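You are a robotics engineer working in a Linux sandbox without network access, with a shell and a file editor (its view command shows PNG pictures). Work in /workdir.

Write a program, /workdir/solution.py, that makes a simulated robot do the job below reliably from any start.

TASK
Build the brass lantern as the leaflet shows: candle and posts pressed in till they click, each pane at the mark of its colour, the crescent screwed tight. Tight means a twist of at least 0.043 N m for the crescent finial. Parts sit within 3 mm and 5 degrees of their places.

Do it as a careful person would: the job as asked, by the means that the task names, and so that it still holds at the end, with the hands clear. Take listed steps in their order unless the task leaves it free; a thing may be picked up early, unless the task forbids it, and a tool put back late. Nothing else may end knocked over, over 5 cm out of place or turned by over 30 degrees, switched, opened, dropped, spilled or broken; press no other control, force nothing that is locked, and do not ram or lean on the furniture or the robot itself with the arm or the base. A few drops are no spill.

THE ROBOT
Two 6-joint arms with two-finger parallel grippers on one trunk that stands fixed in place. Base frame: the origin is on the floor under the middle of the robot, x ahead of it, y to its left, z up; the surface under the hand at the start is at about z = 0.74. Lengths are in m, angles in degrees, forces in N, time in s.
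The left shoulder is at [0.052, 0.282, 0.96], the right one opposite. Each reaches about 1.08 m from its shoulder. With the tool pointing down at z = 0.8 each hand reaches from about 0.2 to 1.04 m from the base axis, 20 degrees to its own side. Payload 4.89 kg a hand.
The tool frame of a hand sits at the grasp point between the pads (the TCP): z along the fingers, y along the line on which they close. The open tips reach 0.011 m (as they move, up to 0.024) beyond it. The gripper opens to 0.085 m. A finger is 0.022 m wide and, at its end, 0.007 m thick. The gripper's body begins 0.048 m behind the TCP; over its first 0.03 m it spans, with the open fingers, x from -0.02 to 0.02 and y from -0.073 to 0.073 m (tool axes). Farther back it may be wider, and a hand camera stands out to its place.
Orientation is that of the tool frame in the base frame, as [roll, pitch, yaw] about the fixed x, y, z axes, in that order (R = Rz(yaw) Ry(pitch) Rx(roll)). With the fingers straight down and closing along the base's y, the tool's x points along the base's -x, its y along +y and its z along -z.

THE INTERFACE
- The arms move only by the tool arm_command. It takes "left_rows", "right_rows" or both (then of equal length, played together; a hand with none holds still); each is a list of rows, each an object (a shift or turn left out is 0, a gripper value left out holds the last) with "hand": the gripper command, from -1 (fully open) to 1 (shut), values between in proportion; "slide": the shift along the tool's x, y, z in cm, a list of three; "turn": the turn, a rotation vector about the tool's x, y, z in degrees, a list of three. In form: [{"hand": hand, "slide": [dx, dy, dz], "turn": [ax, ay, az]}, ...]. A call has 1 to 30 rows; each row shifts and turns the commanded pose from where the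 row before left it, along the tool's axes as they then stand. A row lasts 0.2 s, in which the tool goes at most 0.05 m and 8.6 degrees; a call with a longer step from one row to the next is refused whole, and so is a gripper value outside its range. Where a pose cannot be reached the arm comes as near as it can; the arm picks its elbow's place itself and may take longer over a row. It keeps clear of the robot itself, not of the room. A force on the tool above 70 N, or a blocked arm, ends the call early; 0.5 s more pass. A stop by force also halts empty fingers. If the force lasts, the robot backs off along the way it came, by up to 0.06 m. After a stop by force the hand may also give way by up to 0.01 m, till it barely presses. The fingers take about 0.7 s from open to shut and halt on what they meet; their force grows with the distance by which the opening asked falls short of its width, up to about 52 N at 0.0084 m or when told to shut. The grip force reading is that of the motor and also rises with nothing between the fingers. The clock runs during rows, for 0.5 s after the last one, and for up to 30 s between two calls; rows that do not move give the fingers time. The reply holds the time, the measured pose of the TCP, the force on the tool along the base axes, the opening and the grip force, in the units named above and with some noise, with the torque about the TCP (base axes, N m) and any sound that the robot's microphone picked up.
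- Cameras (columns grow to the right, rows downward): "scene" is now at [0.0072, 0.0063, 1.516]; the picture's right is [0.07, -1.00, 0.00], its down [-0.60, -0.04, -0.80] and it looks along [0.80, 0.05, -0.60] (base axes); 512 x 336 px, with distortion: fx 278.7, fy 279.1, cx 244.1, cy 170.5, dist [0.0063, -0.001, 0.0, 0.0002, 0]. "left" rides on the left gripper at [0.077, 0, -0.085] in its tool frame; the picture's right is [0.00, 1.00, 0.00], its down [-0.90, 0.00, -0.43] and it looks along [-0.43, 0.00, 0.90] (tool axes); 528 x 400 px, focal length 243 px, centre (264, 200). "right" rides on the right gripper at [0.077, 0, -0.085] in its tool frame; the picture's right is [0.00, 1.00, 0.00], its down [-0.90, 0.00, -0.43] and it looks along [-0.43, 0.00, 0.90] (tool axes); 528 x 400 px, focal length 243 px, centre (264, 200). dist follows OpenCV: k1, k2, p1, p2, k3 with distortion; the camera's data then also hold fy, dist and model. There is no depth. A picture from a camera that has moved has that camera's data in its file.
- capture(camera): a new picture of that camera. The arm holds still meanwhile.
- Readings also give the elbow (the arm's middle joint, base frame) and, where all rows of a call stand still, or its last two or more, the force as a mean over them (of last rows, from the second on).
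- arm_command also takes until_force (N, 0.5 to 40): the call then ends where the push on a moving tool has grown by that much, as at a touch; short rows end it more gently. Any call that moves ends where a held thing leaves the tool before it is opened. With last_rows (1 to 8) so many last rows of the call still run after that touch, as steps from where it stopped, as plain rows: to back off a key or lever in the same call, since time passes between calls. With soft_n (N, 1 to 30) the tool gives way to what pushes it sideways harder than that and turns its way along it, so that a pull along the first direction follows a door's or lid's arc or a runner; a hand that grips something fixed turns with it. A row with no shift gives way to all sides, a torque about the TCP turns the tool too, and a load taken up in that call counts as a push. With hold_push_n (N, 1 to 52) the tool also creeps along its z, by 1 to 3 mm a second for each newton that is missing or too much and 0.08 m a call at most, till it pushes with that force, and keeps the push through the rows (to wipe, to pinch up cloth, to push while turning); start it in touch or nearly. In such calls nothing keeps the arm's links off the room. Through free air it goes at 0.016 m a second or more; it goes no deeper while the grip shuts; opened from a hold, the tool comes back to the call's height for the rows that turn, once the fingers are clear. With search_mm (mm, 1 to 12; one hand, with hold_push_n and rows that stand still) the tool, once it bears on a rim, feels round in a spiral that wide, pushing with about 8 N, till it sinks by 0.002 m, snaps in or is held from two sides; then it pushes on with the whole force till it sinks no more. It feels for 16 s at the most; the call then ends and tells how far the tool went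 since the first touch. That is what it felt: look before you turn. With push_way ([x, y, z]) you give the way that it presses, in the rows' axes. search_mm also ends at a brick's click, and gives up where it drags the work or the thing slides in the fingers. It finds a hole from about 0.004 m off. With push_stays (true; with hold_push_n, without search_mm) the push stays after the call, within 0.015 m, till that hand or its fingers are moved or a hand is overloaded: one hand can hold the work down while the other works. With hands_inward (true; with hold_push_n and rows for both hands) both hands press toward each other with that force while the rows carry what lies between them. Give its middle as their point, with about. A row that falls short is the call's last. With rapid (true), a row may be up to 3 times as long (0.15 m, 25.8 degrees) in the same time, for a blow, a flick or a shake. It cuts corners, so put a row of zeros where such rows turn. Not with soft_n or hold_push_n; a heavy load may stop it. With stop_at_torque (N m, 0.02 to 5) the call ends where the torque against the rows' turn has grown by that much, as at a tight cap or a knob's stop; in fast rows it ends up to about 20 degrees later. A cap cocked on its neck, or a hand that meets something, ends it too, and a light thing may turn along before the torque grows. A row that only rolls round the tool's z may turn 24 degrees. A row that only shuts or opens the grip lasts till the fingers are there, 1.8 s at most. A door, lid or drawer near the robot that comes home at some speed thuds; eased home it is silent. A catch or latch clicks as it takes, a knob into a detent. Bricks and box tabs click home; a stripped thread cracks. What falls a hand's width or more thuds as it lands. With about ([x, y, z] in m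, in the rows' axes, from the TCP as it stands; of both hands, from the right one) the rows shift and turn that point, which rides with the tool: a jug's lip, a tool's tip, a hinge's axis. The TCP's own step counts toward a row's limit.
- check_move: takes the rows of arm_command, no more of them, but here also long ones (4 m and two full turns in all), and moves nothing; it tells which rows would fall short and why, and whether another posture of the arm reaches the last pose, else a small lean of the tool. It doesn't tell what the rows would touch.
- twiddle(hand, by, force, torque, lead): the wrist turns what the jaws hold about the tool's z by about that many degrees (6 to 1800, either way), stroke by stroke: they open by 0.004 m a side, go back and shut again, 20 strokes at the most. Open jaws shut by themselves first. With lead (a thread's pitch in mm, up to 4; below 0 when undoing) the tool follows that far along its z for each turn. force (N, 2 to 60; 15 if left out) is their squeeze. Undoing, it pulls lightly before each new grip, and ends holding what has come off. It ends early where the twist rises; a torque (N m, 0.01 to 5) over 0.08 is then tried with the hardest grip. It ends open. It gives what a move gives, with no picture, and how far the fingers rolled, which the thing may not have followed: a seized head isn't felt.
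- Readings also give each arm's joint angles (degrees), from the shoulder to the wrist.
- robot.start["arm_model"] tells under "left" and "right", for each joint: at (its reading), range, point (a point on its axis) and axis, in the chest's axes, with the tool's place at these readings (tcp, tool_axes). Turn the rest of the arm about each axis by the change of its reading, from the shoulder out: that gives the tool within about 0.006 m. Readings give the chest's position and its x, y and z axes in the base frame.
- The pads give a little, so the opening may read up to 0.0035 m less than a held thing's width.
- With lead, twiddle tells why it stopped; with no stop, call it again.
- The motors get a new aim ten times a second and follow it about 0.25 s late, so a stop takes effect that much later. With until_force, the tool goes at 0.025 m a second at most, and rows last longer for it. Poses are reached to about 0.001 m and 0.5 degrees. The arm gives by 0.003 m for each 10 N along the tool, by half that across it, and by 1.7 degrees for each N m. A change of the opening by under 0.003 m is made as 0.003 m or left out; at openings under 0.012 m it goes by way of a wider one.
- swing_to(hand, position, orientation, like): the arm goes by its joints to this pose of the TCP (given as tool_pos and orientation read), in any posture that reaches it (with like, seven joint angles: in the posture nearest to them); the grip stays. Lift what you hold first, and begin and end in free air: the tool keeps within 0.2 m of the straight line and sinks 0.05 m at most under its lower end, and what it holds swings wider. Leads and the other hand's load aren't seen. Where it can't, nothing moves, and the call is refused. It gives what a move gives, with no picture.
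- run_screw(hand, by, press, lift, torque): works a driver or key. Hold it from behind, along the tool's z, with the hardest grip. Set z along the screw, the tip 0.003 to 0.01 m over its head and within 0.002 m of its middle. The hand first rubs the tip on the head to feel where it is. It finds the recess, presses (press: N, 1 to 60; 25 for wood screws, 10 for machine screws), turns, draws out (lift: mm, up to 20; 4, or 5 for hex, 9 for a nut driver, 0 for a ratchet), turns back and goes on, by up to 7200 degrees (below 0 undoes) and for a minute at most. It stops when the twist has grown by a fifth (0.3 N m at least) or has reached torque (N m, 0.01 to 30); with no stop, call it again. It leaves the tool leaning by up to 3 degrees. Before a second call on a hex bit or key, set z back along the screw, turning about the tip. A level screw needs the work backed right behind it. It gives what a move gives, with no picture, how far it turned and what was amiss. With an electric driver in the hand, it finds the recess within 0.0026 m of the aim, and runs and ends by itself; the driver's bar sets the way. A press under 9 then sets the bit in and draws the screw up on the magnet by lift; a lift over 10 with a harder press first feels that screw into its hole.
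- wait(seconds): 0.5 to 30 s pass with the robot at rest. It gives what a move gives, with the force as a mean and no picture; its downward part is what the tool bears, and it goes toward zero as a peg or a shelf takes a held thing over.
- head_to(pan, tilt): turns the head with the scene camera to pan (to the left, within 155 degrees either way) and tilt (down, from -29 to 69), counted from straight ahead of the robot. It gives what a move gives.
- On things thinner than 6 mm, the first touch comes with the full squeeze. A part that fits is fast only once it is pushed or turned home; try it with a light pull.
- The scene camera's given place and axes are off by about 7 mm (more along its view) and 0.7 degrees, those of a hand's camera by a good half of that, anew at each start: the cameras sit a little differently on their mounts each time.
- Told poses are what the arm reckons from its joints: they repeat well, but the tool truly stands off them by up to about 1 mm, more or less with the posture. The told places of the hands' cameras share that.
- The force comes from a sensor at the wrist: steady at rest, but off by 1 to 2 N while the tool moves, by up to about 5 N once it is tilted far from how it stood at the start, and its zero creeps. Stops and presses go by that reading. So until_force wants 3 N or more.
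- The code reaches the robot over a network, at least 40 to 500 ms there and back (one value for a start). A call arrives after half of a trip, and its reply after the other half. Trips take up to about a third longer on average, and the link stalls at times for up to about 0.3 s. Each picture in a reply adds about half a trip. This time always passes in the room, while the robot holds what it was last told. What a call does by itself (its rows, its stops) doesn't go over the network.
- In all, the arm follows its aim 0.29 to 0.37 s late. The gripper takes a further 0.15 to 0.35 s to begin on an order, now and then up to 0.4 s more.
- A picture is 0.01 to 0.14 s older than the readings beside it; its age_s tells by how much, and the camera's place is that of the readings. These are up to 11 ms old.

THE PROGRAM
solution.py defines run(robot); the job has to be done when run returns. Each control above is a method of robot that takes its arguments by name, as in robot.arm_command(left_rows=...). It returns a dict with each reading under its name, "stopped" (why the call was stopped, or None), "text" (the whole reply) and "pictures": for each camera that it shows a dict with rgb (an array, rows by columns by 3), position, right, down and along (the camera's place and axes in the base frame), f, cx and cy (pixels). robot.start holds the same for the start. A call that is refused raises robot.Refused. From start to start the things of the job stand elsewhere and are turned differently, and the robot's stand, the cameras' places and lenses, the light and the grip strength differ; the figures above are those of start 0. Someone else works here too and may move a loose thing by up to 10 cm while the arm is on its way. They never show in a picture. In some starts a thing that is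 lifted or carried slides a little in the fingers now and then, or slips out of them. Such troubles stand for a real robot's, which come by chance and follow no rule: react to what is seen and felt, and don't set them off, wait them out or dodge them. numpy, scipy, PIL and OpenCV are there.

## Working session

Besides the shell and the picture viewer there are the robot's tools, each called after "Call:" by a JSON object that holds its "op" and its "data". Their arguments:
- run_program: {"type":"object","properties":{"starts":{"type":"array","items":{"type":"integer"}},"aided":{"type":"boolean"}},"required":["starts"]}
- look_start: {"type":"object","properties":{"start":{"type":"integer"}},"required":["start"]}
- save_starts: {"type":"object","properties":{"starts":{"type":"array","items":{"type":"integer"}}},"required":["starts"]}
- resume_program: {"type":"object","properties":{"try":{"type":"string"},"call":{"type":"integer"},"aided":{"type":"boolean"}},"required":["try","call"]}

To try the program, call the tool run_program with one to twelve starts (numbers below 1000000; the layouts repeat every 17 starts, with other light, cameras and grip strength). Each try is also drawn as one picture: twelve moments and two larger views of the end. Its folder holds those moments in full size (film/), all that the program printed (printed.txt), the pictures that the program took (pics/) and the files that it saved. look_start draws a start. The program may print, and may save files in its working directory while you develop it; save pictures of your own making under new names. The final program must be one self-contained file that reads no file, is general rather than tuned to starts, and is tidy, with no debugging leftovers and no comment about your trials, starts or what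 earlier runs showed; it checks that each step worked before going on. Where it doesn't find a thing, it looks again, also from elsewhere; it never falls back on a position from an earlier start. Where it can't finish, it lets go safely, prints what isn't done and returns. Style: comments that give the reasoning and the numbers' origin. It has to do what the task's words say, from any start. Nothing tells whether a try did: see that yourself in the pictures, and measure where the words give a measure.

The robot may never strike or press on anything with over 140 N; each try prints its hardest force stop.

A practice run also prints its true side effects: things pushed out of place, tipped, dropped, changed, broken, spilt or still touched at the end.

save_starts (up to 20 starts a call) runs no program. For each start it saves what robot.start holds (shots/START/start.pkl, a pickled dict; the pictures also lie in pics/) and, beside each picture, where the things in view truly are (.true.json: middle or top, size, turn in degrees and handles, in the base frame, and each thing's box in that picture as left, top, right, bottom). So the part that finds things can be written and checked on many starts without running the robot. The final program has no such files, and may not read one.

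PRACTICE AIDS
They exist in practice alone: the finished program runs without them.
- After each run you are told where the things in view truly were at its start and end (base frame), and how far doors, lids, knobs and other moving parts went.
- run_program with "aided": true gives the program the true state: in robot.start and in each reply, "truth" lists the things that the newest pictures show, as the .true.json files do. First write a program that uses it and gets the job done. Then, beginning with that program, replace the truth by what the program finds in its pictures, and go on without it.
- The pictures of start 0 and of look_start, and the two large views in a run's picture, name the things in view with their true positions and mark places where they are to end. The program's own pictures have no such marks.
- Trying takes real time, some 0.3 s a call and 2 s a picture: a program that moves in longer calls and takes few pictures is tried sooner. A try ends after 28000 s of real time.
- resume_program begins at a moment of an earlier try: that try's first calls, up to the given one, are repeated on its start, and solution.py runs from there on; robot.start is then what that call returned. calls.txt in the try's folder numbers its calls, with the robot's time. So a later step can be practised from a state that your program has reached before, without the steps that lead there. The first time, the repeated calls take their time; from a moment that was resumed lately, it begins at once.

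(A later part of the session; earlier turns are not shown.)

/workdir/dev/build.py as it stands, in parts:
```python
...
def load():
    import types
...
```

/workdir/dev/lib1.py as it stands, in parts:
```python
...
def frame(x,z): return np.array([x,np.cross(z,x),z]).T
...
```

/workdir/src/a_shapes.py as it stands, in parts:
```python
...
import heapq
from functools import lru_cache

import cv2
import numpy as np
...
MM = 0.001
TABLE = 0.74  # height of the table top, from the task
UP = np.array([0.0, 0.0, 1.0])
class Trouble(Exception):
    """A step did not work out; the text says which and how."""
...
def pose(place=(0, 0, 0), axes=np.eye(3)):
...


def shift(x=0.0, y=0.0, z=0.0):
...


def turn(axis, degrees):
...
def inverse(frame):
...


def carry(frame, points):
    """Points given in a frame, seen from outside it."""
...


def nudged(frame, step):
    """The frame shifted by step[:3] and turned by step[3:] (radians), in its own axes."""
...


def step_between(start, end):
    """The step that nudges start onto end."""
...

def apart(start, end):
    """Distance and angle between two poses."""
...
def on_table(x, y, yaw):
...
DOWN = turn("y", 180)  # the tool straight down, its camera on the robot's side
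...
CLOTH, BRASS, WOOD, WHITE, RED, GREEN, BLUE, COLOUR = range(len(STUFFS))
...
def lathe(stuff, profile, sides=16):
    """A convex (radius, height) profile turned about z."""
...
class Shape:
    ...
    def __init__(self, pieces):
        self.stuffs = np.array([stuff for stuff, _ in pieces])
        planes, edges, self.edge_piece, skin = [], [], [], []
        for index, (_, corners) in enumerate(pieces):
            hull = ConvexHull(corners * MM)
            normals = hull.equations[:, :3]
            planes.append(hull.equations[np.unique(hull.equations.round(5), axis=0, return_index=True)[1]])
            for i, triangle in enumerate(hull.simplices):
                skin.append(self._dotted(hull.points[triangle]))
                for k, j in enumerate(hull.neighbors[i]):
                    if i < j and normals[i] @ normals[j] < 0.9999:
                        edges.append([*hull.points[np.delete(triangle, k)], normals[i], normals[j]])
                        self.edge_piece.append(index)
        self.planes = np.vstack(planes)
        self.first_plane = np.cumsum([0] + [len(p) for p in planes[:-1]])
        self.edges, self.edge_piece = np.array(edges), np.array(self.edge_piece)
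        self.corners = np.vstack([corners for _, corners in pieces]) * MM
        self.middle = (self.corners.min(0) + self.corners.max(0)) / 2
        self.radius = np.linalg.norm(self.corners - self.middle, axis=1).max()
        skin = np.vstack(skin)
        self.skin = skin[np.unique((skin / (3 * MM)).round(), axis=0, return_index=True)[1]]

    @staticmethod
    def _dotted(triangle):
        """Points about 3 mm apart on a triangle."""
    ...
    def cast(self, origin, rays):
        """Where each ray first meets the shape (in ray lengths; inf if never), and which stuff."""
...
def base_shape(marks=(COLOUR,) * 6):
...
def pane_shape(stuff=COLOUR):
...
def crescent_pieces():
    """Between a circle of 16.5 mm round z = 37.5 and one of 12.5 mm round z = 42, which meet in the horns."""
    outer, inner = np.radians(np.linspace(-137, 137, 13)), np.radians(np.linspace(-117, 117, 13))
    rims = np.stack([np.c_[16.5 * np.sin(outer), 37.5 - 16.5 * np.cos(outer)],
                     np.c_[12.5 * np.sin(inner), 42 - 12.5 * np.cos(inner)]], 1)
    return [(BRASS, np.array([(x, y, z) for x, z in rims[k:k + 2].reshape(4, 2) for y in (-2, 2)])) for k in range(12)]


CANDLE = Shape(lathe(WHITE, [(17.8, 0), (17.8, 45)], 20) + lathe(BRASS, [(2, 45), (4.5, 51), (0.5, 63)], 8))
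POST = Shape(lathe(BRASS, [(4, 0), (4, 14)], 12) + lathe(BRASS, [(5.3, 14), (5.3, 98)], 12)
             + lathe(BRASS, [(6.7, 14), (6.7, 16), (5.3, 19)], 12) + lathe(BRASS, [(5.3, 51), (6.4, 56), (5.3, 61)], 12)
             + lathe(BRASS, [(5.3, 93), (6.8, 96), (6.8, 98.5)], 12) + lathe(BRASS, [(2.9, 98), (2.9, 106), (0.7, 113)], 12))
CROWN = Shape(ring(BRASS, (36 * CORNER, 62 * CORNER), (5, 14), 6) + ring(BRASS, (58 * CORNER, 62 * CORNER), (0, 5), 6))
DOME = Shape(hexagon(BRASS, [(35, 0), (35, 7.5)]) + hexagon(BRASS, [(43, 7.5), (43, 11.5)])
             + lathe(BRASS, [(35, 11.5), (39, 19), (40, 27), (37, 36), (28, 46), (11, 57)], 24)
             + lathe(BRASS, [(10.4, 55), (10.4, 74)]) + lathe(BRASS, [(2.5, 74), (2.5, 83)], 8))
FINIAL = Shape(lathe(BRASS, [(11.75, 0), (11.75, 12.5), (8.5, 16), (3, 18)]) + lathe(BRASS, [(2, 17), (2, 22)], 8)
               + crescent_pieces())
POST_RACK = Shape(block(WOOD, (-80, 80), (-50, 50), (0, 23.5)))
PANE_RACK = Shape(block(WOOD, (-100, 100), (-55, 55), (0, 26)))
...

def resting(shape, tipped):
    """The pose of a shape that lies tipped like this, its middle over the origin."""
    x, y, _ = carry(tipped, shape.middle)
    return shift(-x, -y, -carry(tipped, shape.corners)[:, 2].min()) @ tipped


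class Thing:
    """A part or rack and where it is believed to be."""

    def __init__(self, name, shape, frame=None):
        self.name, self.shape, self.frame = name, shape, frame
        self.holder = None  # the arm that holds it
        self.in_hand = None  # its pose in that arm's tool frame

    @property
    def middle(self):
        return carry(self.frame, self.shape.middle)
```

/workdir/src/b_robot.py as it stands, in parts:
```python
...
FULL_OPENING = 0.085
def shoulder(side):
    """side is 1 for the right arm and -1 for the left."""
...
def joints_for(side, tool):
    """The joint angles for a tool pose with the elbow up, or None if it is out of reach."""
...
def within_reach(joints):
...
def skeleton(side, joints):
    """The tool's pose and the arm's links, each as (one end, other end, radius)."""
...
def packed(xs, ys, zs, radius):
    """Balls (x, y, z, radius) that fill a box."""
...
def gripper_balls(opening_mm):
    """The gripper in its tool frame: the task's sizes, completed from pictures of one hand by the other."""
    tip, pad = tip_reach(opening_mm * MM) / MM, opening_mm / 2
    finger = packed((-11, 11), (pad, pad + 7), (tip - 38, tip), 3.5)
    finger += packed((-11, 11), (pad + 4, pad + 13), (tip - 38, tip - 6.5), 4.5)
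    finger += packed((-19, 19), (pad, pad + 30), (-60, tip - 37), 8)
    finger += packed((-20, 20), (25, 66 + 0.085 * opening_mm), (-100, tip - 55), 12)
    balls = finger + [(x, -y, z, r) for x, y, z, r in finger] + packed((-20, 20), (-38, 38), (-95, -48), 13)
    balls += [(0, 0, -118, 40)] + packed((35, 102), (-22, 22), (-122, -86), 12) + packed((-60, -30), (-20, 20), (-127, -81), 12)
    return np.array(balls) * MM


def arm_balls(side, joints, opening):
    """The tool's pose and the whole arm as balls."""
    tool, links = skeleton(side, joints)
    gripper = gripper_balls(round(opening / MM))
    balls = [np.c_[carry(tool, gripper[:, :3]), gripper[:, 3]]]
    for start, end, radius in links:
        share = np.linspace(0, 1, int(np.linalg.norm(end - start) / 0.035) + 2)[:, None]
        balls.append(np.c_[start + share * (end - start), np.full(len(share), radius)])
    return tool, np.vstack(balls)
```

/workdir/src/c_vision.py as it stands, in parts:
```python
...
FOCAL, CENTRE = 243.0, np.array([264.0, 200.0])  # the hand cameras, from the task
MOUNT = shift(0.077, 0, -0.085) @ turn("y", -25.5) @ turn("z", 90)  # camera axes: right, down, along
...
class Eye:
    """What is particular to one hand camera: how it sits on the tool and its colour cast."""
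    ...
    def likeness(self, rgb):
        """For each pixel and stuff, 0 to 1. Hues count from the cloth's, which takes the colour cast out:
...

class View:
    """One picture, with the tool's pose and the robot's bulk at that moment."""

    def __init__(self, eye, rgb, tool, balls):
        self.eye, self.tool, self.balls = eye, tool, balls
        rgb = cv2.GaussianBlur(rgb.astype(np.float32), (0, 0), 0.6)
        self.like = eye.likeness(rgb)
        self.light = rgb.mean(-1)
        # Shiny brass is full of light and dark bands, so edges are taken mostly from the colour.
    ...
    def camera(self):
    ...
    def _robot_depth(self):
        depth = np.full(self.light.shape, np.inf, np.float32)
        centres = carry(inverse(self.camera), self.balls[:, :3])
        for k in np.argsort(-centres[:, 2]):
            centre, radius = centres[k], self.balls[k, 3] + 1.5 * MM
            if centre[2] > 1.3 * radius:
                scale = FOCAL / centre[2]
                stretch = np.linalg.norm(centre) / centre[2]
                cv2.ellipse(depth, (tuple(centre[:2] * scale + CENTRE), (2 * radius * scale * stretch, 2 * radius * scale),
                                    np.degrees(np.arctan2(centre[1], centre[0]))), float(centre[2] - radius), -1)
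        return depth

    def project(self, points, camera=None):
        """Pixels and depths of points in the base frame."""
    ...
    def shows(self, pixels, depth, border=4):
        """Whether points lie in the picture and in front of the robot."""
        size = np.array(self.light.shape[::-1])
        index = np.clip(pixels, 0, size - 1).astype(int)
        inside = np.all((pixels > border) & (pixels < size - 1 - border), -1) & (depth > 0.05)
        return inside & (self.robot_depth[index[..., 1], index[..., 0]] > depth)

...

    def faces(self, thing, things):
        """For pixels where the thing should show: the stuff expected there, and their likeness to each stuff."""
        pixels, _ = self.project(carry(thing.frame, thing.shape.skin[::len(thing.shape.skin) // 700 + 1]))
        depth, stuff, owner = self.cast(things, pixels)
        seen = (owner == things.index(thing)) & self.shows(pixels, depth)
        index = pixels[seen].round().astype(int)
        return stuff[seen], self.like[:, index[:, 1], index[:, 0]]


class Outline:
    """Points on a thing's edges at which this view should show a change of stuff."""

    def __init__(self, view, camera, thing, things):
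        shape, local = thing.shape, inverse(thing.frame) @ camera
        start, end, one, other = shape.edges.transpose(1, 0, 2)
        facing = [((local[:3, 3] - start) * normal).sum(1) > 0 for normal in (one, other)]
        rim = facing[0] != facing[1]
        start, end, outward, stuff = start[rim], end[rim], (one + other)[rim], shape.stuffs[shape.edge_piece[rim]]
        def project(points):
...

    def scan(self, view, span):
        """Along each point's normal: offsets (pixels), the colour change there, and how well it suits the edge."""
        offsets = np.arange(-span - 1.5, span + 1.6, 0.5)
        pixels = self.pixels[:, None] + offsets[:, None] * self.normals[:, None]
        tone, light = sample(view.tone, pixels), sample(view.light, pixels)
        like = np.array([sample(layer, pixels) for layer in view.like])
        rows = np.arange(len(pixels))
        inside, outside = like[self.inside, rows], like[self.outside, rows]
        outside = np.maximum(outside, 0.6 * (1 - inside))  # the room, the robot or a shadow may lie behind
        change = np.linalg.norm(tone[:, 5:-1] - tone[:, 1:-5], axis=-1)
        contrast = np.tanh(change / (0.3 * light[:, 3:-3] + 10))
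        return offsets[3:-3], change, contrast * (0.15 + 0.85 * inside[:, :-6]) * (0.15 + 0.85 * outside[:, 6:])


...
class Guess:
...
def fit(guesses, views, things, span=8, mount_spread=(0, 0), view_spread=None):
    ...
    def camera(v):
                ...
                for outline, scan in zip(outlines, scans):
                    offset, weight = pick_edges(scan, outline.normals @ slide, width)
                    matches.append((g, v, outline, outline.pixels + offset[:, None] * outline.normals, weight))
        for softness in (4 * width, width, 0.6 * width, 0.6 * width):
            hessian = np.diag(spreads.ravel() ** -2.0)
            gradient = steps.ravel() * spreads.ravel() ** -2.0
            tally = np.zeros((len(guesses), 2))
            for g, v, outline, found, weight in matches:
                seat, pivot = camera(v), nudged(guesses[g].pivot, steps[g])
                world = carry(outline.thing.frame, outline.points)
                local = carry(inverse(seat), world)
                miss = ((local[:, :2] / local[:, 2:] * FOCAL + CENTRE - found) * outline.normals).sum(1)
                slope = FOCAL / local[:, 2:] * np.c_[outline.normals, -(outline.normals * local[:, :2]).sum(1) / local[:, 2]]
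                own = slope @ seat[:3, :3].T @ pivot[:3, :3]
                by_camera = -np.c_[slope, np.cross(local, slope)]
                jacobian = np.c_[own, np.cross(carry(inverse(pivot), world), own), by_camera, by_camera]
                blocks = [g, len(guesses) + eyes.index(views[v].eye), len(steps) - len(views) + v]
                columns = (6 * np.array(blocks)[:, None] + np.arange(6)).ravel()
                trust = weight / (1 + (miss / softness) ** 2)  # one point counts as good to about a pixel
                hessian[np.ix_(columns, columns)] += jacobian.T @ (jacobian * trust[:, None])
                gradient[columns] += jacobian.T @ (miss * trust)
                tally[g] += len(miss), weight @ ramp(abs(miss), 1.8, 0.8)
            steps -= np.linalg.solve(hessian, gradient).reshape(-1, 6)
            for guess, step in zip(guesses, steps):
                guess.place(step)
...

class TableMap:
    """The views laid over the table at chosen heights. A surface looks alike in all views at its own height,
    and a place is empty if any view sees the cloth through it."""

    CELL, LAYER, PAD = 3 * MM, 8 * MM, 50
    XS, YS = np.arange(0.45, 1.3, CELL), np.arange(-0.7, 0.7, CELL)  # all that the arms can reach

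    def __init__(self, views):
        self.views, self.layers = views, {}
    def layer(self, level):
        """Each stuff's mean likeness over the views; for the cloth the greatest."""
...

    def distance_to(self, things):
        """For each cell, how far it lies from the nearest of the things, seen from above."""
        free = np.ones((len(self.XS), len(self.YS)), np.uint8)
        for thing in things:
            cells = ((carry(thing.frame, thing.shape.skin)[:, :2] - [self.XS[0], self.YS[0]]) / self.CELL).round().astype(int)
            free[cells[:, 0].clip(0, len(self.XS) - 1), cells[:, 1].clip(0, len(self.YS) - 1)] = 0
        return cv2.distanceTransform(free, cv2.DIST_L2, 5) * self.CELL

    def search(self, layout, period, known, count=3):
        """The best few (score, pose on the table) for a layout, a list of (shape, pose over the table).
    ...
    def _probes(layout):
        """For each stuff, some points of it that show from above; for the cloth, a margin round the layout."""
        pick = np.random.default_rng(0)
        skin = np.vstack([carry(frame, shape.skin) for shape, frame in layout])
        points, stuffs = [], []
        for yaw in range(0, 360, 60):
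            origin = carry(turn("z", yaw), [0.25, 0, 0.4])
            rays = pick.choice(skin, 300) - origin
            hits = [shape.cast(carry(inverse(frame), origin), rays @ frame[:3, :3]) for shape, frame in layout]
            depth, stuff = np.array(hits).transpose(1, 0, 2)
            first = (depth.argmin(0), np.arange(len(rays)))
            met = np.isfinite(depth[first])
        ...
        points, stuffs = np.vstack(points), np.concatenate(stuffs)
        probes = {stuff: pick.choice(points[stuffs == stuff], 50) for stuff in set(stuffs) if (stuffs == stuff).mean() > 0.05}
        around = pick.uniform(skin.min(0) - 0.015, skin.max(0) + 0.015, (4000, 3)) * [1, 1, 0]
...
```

```bash
cd /workdir; python - <<'E'
import re
p='src/a_shapes.py'; s=open(p).read()
s=s.replace("from functools import lru_cache\n","from functools import lru_cache\nfrom itertools import product\n")
s=s.replace('''        planes, edges, self.edge_piece, skin = [], [], [], []
''','''        planes, edges, self.edge_piece, skin, centres = [], [], [], [], []
''')
s=s.replace('''                skin.append(self._dotted(hull.points[triangle]))
''','''                skin.append(self._dotted(hull.points[triangle]))
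                centres.append(np.broadcast_to(hull.points.mean(0), skin[-1].shape))
''')
s=s.replace('''        skin = np.vstack(skin)
        self.skin = skin[np.unique((skin / (3 * MM)).round(), axis=0, return_index=True)[1]]

''','''        skin, centres = np.vstack(skin), np.vstack(centres)
        fine, coarse = (np.unique((skin / (mm * MM)).round(), axis=0, return_index=True)[1] for mm in (3, 7))
        self.skin, self.coarse_skin = skin[fine], skin[coarse]
        self.core = 0.6 * skin[coarse] + 0.4 * centres[coarse]  # points well inside

''')
s=s.replace("lathe(WHITE, [(17.8, 0), (17.8, 45)], 20)","lathe(WHITE, [(18, 0), (18, 45)], 20)")
s=s.replace("np.linspace(-137, 137, 13)), np.radians(np.linspace(-117, 117, 13))","np.linspace(-133, 133, 13)), np.radians(np.linspace(-112, 112, 13))")
s=s[:s.index("def resting(")]+'''def resting(shape, tipped):
    """The pose of a shape that lies tipped like this, its middle over the origin."""
    x, y, _ = carry(tipped, shape.middle)
    return shift(-x, -y, -carry(tipped, shape.corners)[:, 2].min()) @ tipped


class Kind:
    """How a sort of thing rests, is gripped and goes in. Lengths in mm.

    period     the turn about z after which it is the same again; ROUND if any turn will do
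    rests      the ways in which it can lie on the table
    top_grip   (point between the pads, level of the fingertips, width there, room for each finger, steepest tilt)
    side_grip  for one that lies: (distance along its axis, width there)
    depth      how far it sinks into its place
    aside      how far outside that place it is held up to the cameras, so that the cloth shows behind it
    press      for one that clicks: (level of its upper shoulder, opening at which the fingertips bear on that)"""

    def __init__(self, name, shape, period, rests=(np.eye(4),), top_grip=None, side_grip=None, depth=0, aside=0, press=None):
        self.name, self.shape, self.period = name, shape, period
        self.rests = [resting(shape, tipped) for tipped in rests]
        self.top_grip, self.side_grip, self.press = top_grip, side_grip, press
        self.depth, self.aside = depth * MM, aside * MM


ROUND = 30  # steps in which a free turn is tried
KINDS = {kind.name: kind for kind in [
    Kind("base", base_shape(), 60, top_grip=((0, 0, 19), 13.3, 44.6, 4.7, 16)),  # by the candle's cup
    Kind("post rack", POST_RACK, 180),
    Kind("pane rack", PANE_RACK, 180),
    Kind("crown", CROWN, 60, top_grip=((0, 49, 10), 2, 26, 8, 36), depth=15),
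    Kind("dome", DOME, 60, top_grip=((0, 0, 68), 58.5, 20.8, 9, 36), depth=8),
    Kind("candle", CANDLE, ROUND, (turn("y", 90), np.eye(4)), ((0, 0, 35), 25, 36, 7, 12), (11, 36), 13, 0, (45, 15)),
    Kind("finial", FINIAL, ROUND, (turn("x", -102),), ((0, 0, 28), 21, 4, 10, 0), (4, 23.5), 11, 80),
    Kind("post", POST, ROUND, (turn("y", 90),), ((0, 0, 96), 78, 13.4, 8, 36), (35, 10.6), 14, 60, (98.5, 7)),
    Kind("pane", pane_shape(), 180, (turn("x", 90),), ((0, 0, 92), 79, 4.4, 7, 24), (35, 40.8), 16, 50)]}


class Thing:
    """A part or rack and where it is believed to be."""

    def __init__(self, kind, frame=np.eye(4), on=None):
        self.kind, self.name, self.shape, self.frame = KINDS[kind], kind, KINDS[kind].shape, frame
        self.on = on  # the rack or base that it stands in
        self.doubted = False  # whether it has to be looked for

    @property
    def middle(self):
        return carry(self.frame, self.shape.middle)
'''
open(p,'w').write(s)

p='src/b_robot.py'; s=open(p).read()
s=s.replace('''    finger += packed((-11, 11), (pad + 4, pad + 13), (tip - 38, tip - 6.5), 4.5)
''','''    finger += [(x, y, tip, 0) for x in (-11, 11) for y in (pad, pad + 7)]
    finger += packed((-11, 11), (pad + 4, pad + 13), (tip - 38, tip - 6.5), 4.5)
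''')
s=s.replace('''    gripper = gripper_balls(round(opening / MM))
    balls = [np.c_[carry(tool, gripper[:, :3]), gripper[:, 3]]]
''','''    balls = [hand_balls(tool, opening)]
''')
s=s.replace('''def arm_balls(side''','''def hand_balls(tool, opening):
    balls = gripper_balls(round(opening / MM))
    return np.c_[carry(tool, balls[:, :3]), balls[:, 3]]


def arm_balls(side''')
s+='''

def gap_between(one, other, enough):
    """The least gap between two sets of balls, if it is under enough."""
    def near(balls, others):
        low, high = (others[:, :3] - others[:, 3:]).min(0), (others[:, :3] + others[:, 3:]).max(0)
        return balls[np.all((balls[:, :3] + balls[:, 3:] > low - enough) & (balls[:, :3] - balls[:, 3:] < high + enough), 1)]

    one, other = near(one, other), near(other, one)
    return (cdist(one[:, :3], other[:, :3]) - one[:, 3:] - other[:, 3]).min(initial=enough)
'''
open(p,'w').write(s)

p='src/c_vision.py'; s=open(p).read()
old=s[s.index("class View:"):s.index("    @property\n    def camera")]
s=s.replace(old,'''def viewpoint(point, heading, tilt, distance):
    """The tool pose whose camera looks at a point; the tool is tilted from straight down toward the heading."""
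    return (shift(*point) @ turn("z", heading) @ turn("y", -tilt) @ DOWN
            @ shift(*-carry(MOUNT, [0, 0, distance])))


class Sight:
    """What a camera would see from a tool pose, given the robot's bulk."""

    SIZE = np.array([528, 400])

    def __init__(self, eye, tool, balls):
        self.eye, self.tool, self.balls = eye, tool, balls
        self.robot_depth = self._robot_depth()

''')
s=s.replace("np.full(self.light.shape, np.inf, np.float32)","np.full(self.SIZE[::-1], np.inf, np.float32)")
s=s.replace('''        size = np.array(self.light.shape[::-1])
        index = np.clip(pixels, 0, size - 1).astype(int)
        inside = np.all((pixels > border) & (pixels < size - 1 - border), -1) & (depth > 0.05)
''','''        index = np.clip(pixels, 0, self.SIZE - 1).astype(int)
        inside = np.all((pixels > border) & (pixels < self.SIZE - 1 - border), -1) & (depth > 0.05)
''')
old=s[s.index("    def faces(self"):s.index("class Outline:")]
s=s.replace(old,'''
class View(Sight):
    """A sight with its picture."""

    def __init__(self, eye, tool, balls, rgb):
        super().__init__(eye, tool, balls)
        rgb = cv2.GaussianBlur(rgb.astype(np.float32), (0, 0), 0.6)
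        self.like = eye.likeness(rgb)
        self.light = rgb.mean(-1)
        # Shiny brass is full of light and dark bands, so edges are taken mostly from the colour.
        self.tone = rgb - 0.8 * self.light[..., None]

    def likeness_at(self, points, things=()):
        """The likeness to each stuff (columns) at those points that the robot and the things don't hide."""
        pixels, depth = self.project(points)
        seen = self.shows(pixels, depth) & (self.cast(things, pixels)[0] > depth - 6 * MM) & (depth < 0.55)
        index = pixels[seen].round().astype(int)
        return self.like[:, index[:, 1], index[:, 0]].T

    def belies(self, thing):
        """Whether bare cloth shows where the thing should be."""
        like = self.likeness_at(carry(thing.frame, thing.shape.core))
        return len(like) > 0.5 * len(thing.shape.core) and like[:, CLOTH].mean() > 0.45


''')
s=s.replace('''    def scan(self, view, span):''','''    def slopes(self, camera, pivot):
        """Where the points show now, and how they move along their normals with a step of the pivot or the camera."""
        world = carry(self.thing.frame, self.points)
        local = carry(inverse(camera), world)
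        slope = FOCAL / local[:, 2:] * np.c_[self.normals, -(self.normals * local[:, :2]).sum(1) / local[:, 2]]
        own = slope @ camera[:3, :3].T @ pivot[:3, :3]
        return (local[:, :2] / local[:, 2:] * FOCAL + CENTRE, np.c_[own, np.cross(carry(inverse(pivot), world), own)],
                -np.c_[slope, np.cross(local, slope)])

    def scan(self, view, span):''')
old=s[s.index("                seat, pivot = camera(v)"):s.index("                blocks = [g,")]
s=s.replace(old,'''                pixels, by_thing, by_camera = outline.slopes(camera(v), nudged(guesses[g].pivot, steps[g]))
                miss = ((pixels - found) * outline.normals).sum(1)
                jacobian = np.c_[by_thing, by_camera, by_camera]
''')
s=s.replace('''class TableMap:''','''def vagueness(sights, thing, things):
    """By how much a fit to these sights would leave a thing in doubt, in mm at its foot."""
    hessian = np.diag(np.repeat([3 * MM, np.radians(4)], 3) ** -2.0)
    for sight in sights:
        slopes = Outline(sight, sight.camera, thing, things).slopes(sight.camera, thing.frame)[1]
        hessian += slopes.T @ slopes
    rim = 0 if thing.kind.period == ROUND else thing.shape.corners[:, 0].max()
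    return np.sqrt(np.diag(np.linalg.inv(hessian)) @ np.array([1, 1, 0.5, 0.03, 0.03, rim]) ** 2) / MM


class TableMap:''')
s=s.replace('''    def distance_to(self, things):''','''    def bare(self):
        """The cells where cloth was seen."""
        return self.layer(0)[CLOTH, self.PAD:-self.PAD, self.PAD:-self.PAD] > 0.5

    def distance_to_edge(self):
        """For each cell, how far it lies inside the table's edge."""
        cloth = cv2.morphologyEx(self.bare().astype(np.uint8), cv2.MORPH_OPEN, np.ones((9, 9)))
        top = cv2.fillConvexPoly(np.zeros_like(cloth), cv2.convexHull(cv2.findNonZero(cloth)), 1)
        return cv2.distanceTransform(np.pad(top, 1), cv2.DIST_L2, 5)[1:-1, 1:-1] * self.CELL

    def backdrop(self, things):
        """Points on a fence round all at the back that is neither cloth nor a part: the leaflet and the wall.
        The leaflet is an A3 card that leans back by 15 degrees or more."""
        other = ~self.bare() & (self.distance_to(things) > 0.03) & (self.XS[:, None] > 0.95)
        other = cv2.morphologyEx(other.astype(np.uint8), cv2.MORPH_OPEN, np.ones((15, 15)))
        i, j = np.nonzero(other > cv2.erode(other, np.ones((3, 3))))
        return np.vstack([np.c_[self.XS[i] + 0.27 * up, self.YS[j], np.full(len(i), TABLE + up)]
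                          for up in np.arange(0, 0.3, 0.01)])

    def distance_to(self, things):''')
s=s.replace("if (stuffs == stuff).mean() > 0.05}","if (stuffs == stuff).mean() > 0.02}")
open(p,'w').write(s)
E
cat > src/d_cell.py <<'E'


# ---------------------------------------------------------------------------------------------
# Moving: what to keep clear of, a way round it, and the calls to the robot
# ---------------------------------------------------------------------------------------------

ROOMY = 0.04  # a gap that leaves nothing to wish for
TIGHT = 0.008  # the least gap on a journey: the arm follows late and cuts corners a little
ROW_SLIDE, ROW_TURN = 0.045, 8.0  # just under the most that a row may take
ABOVE_ALL = TABLE + 0.135  # no loose part stands higher than a post in its rack
GIVE_ALONG, GIVE_ACROSS = 0.3 * MM, 0.15 * MM  # how far the arm gives for each N, from the task
NOTHING = np.zeros((0, 3))
STILL = [{}] * 3  # rows after which the force is told as a mean


class Arm:
    def __init__(self, name, side, start):
        self.name, self.side, self.eye = name, side, Eye(start["pictures"][name]["rgb"])
        self.home = shift(0.55, -0.34 * side, 1.02) @ DOWN  # out of the other's way and above all things
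        self.other = None
        self.load = self.in_hand = None  # the thing that it holds, and its pose in the tool frame
        self.read(start)

    def read(self, reply):
        axes = Rotation.from_euler("xyz", reply[self.name + "_orientation"], degrees=True).as_matrix()
        self.tool, self.opening = pose(reply[self.name + "_tool_pos"], axes), reply[self.name + "_width"]
        self.force, self.torque = np.array(reply[self.name + "_ft_force"]), np.array(reply[self.name + "_ft_torque"])
        self.joints = joints_for(self.side, self.tool)
        if self.load:
            self.load.frame = self.tool @ self.in_hand

    def hold(self, thing):
        self.load, self.in_hand, thing.on = thing, inverse(self.tool) @ thing.frame, None

    def reaches(self, tool):
        return within_reach(joints_for(self.side, tool))

    def balls(self, tool=None, opening=None):
        return arm_balls(self.side, self.joints if tool is None else joints_for(self.side, tool), opening or self.opening)[1]

    def cargo(self):
        """Points on the load, in the tool frame."""
        return carry(self.in_hand, self.load.shape.coarse_skin) if self.load else NOTHING

    def effort(self, tool):
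        """Roughly how far it is to a pose, in m; a turn of the wrist takes as long as 0.3 m for each radian."""
        turns = np.radians(joints_for(self.side, tool) - self.joints)[3:]
        return np.hypot(np.linalg.norm(tool[:3, 3] - self.tool[:3, 3]), 0.3 * np.linalg.norm(turns))


def padded(balls):
    """The bigger a ball, the less exactly it follows the arm."""
    return np.c_[balls[:, :3], balls[:, 3] + 0.2 * np.maximum(balls[:, 3] - 4.5 * MM, 0)]


class Space:
    """What one arm has to keep clear of: table, room, things, and the other arm if its balls are given."""

    def __init__(self, cell, arm, spared=(), beside=None):
        things = [thing for thing in cell.things if thing is not arm.load and thing not in spared]
        self.tree = cKDTree(np.vstack([cell.backdrop] + [carry(thing.frame, thing.shape.skin) for thing in things]))
        self.arm, self.floor, self.beside = arm, cell.floor, None if beside is None else padded(beside)
        now = padded(arm.balls())
        self.width = max(cell.half_width, (abs(now[:, 1]) + now[:, 3]).max())

    def gap(self, joints, opening, cargo=NOTHING):
        """The least gap round the arm and its cargo, up to ROOMY."""
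        tool, balls = arm_balls(self.arm.side, joints, opening)
        balls = np.vstack([padded(balls), np.c_[carry(tool, cargo), np.full(len(cargo), MM)]])
        centres, radii = balls[:, :3], balls[:, 3]
        gaps = [ROOMY, (centres[:, 2] - radii)[centres[:, 0] > 0.25].min(initial=9) - self.floor,
                self.width + TIGHT - (abs(centres[:, 1]) + radii).max()]
        for some in (radii < 0.02, radii >= 0.02):
            distance = self.tree.query(centres[some], distance_upper_bound=ROOMY + radii[some].max())[0]
            gaps.append((distance - radii[some]).min())
        if self.beside is not None:
            gaps.append(gap_between(balls, self.beside, ROOMY))
        return min(gaps)

    def gap_at(self, tools, opening, cargo=NOTHING):
        """The least gap over some tool poses; far below zero if one is out of reach."""
        postures = [joints_for(self.arm.side, tool) for tool in tools]
        return min(self.gap(joints, opening, cargo) for joints in postures) if all(map(within_reach, postures)) else -1


def line(start, end, pace, turn_pace=ROW_TURN):
    """Poses along the straight line after start, no farther apart than the paces."""
    distance, angle = apart(start, end)
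    count, step = int(max(distance / pace, angle / turn_pace)) + 1, step_between(start, end)
    return [nudged(start, step * (k + 1) / count) for k in range(count)]


def waypoints(arm, goal, scatter):
    """Joint angles by way of which a journey may go: above, behind and beside its ends, and some at random."""
    tools, dice = [arm.home], np.random.default_rng(0)
    for end in (arm.tool, goal):
        inward = (shoulder(arm.side) - end[:3, 3]) * [1, 1, 0]
        inward /= np.linalg.norm(inward)
        for rise in (0.04, 0.11, 0.2):
            raised = (shift(*(rise * UP + pull * inward)) @ end for pull in np.arange(0, 0.2, 0.02))
            tools.append(next(filter(arm.reaches, raised), end))
        tools += [end @ shift(z=-0.08), shift(*(0.03 * UP + 0.13 * inward)) @ end, pose(arm.home[:3, 3], end[:3, :3])]
        tools += [nudged(shift(z=0.08) @ end, dice.normal(0, [0.08] * 3 + [0.3] * 3)) for _ in range(scatter)]
    return [joints_for(arm.side, tool) for tool in tools if arm.reaches(tool)]


def route(space, goal, opening, scatter=0):
    """Tool poses along a short and roomy way to the goal, or None. The legs are straight in the joints' angles,
    so they stay within reach; they are tested only as the search (A*) comes to need them."""
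    arm, cargo = space.arm, space.arm.cargo()
    nodes = [arm.joints, joints_for(arm.side, goal)]
    ends = [(tool, space.gap(joints, opening, cargo)) for tool, joints in zip((arm.tool, goal), nodes)]
    if not arm.reaches(goal) or ends[1][1] < 0:
        return None
    nodes += [joints for joints in waypoints(arm, goal, scatter) if space.gap(joints, opening, cargo) > TIGHT]

    def between(a, b, share):
        return nodes[a] + share * (nodes[b] - nodes[a])

    @lru_cache(None)
    def length(a, b):
        tools = [skeleton(arm.side, between(a, b, share))[0] for share in np.linspace(0, 1, 4)]
        return 1e-6 + sum(np.hypot(far, 0.3 * np.radians(angle)) for far, angle in map(apart, tools, tools[1:]))

    def walk(a, b):
        """A leg's cost and poses. The steps are no longer than the gap, so nothing is missed and tight spots are slow."""
        share, cost, tools, gap = 0, length(a, b), [], space.gap(nodes[a], opening, cargo)
        while share < 1:
            step = max(gap, 5 * MM)
            share = min(share + step / length(a, b), 1)
            tools.append(skeleton(arm.side, between(a, b, share))[0])
            gap = space.gap(between(a, b, share), opening, cargo)
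            if gap < min(TIGHT, *(at_end - 1.5 * MM + 0.1 * apart(end, tools[-1])[0] for end, at_end in ends)):
                return None
            cost += 5 * step * (1 - gap / ROOMY) ** 2
        return cost, tools

    queue, ways = [(0, 0, 0, 0, [])], {}
    while queue:
        _, cost, a, b, tools = heapq.heappop(queue)
        if b in ways:
            continue
        if tools is None:
            leg = walk(a, b)
            if leg:
                heapq.heappush(queue, (cost + leg[0] + length(b, 1), cost + leg[0], a, b, leg[1]))
            continue
        ways[b] = ways[a][-1:] + tools if b else []  # a pause at each corner
        ways[b] = ways[a] + ways[b]
        if b == 1:
            return ways[b]
        for c in set(range(len(nodes))) - set(ways):
            heapq.heappush(queue, (cost + 0.05 + length(b, c) + length(c, 1), cost + 0.05, b, c, None))
    return None


class Cell:
    """The robot and what is known of the things round it."""

    def __init__(self, robot):
        self.robot = robot
        self.arms = left, right = Arm("left", -1, robot.start), Arm("right", 1, robot.start)
        left.other, right.other = right, left
        self.things, self.heard = [], []
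        # Until the table has been seen: stay above all parts and short of the leaflet and the side wall.
        self.floor, self.half_width = ABOVE_ALL, 0.59
        self.backdrop = np.array([(1.07 + 0.27 * up, y, TABLE + up)
                                  for y, up in product(np.arange(-0.5, 0.5, 0.01), np.arange(0, 0.3, 0.01))])

    def group(self, thing):
        """A thing with all that stands in it."""
        return [thing] + [other for other in self.things if other.on is thing]

    def holder(self, thing):
        return next((arm for arm in self.arms if arm.load is thing), None)

    def view(self, arm, reply):
        return View(arm.eye, arm.tool, np.vstack([arm.balls(), arm.other.balls()]), reply["pictures"][arm.name]["rgb"])

    def look(self, arm):
        """A new picture. Any thing on the table that it belies is marked for a search."""
        view = self.view(arm, self.robot.capture(camera=arm.name))
        for thing in self.things:
            if not thing.on and not self.holder(thing) and view.belies(thing):
                thing.doubted = True
        return view

    def command(self, arm, rows, **options):
        """Plays rows, and tells whether one of the stops in the options ended them."""
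        for first in range(0, len(rows), 30):
            reply = self.robot.arm_command(**{arm.name + "_rows": rows[first:first + 30]}, **options)
            self.heard.append(reply.get("heard") or "")
            for either in self.arms:
                either.read(reply)
            if reply["stopped"]:
                break
        for either in self.arms:
            if either.load and either.opening < 2 * MM:
                thing, either.load = either.load, None
                thing.frame, thing.doubted = on_table(*thing.middle[:2], 0) @ thing.kind.rests[0], True
                raise Trouble(f"the {thing.name} slipped out of the {either.name} hand")
        if reply["stopped"] and not options:
            for thing in self.things:
                thing.doubted |= not thing.on and not self.holder(thing)
            raise Trouble(f"the {arm.name} arm was stopped: {reply['stopped']}")
        return bool(reply["stopped"])

    def follow(self, arm, tools, opening=None, settle=False, **options):
        """Moves through tool poses, reckoned from the measured pose so that errors don't add up."""
        rows, last = [], arm.tool
        for tool in tools:
            for ahead in line(last, tool, ROW_SLIDE):
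                step, last = step_between(last, ahead), ahead
                rows.append({"slide": (100 * step[:3]).tolist(), "turn": np.degrees(step[3:]).tolist()})
        if opening is not None:
            rows[0]["hand"] = 1 - 2 * opening / FULL_OPENING
        return self.command(arm, rows + (STILL if settle else []), **options)

    def glide(self, arm, goal, pace=0.012, **options):
        return self.follow(arm, line(arm.tool, goal, pace, ROW_TURN * pace / ROW_SLIDE * 2), **options)

    def trim(self, arm, goal, point):
        """Brings a point of the tool frame within 0.3 mm of its goal; friction leaves a move short by up to 1 mm."""
        for _ in range(3):
            if np.linalg.norm(carry(arm.tool, point) - carry(goal, point)) > 0.3 * MM:
                self.glide(arm, goal)

    def jaws(self, arm, opening):
        self.command(arm, [{"hand": 1 - 2 * opening / FULL_OPENING}])

    def travel(self, arm, goal, opening=None):
        """Goes round all things to a pose, with the other arm moved aside if need be. Empty jaws change on the way."""
        if opening is not None and opening < arm.opening - 3 * MM and Space(self, arm).gap_at([goal], arm.opening) < ROOMY:
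            self.jaws(arm, opening)
        for scatter, aside in ((0, False), (0, True), (20, True)):
            if aside and not arm.other.load and apart(arm.other.tool, arm.other.home)[0] > 0.01:
                self.park(arm.other)
            way = route(Space(self, arm, beside=arm.other.balls()), goal, max(arm.opening, opening or 0), scatter)
            if way:
                self.follow(arm, way, opening)
                if apart(arm.tool, goal)[0] > 0.01:
                    raise Trouble(f"the {arm.name} arm fell short")
                return
        raise Trouble(f"there is no clear way for the {arm.name} arm")

    def park(self, arm):
        space = Space(self, arm, beside=arm.other.balls())
        way = route(space, arm.home, arm.opening) or route(space, arm.home, arm.opening, 20)
        if way:
            self.follow(arm, way)
E
```

```text
(no output)
```

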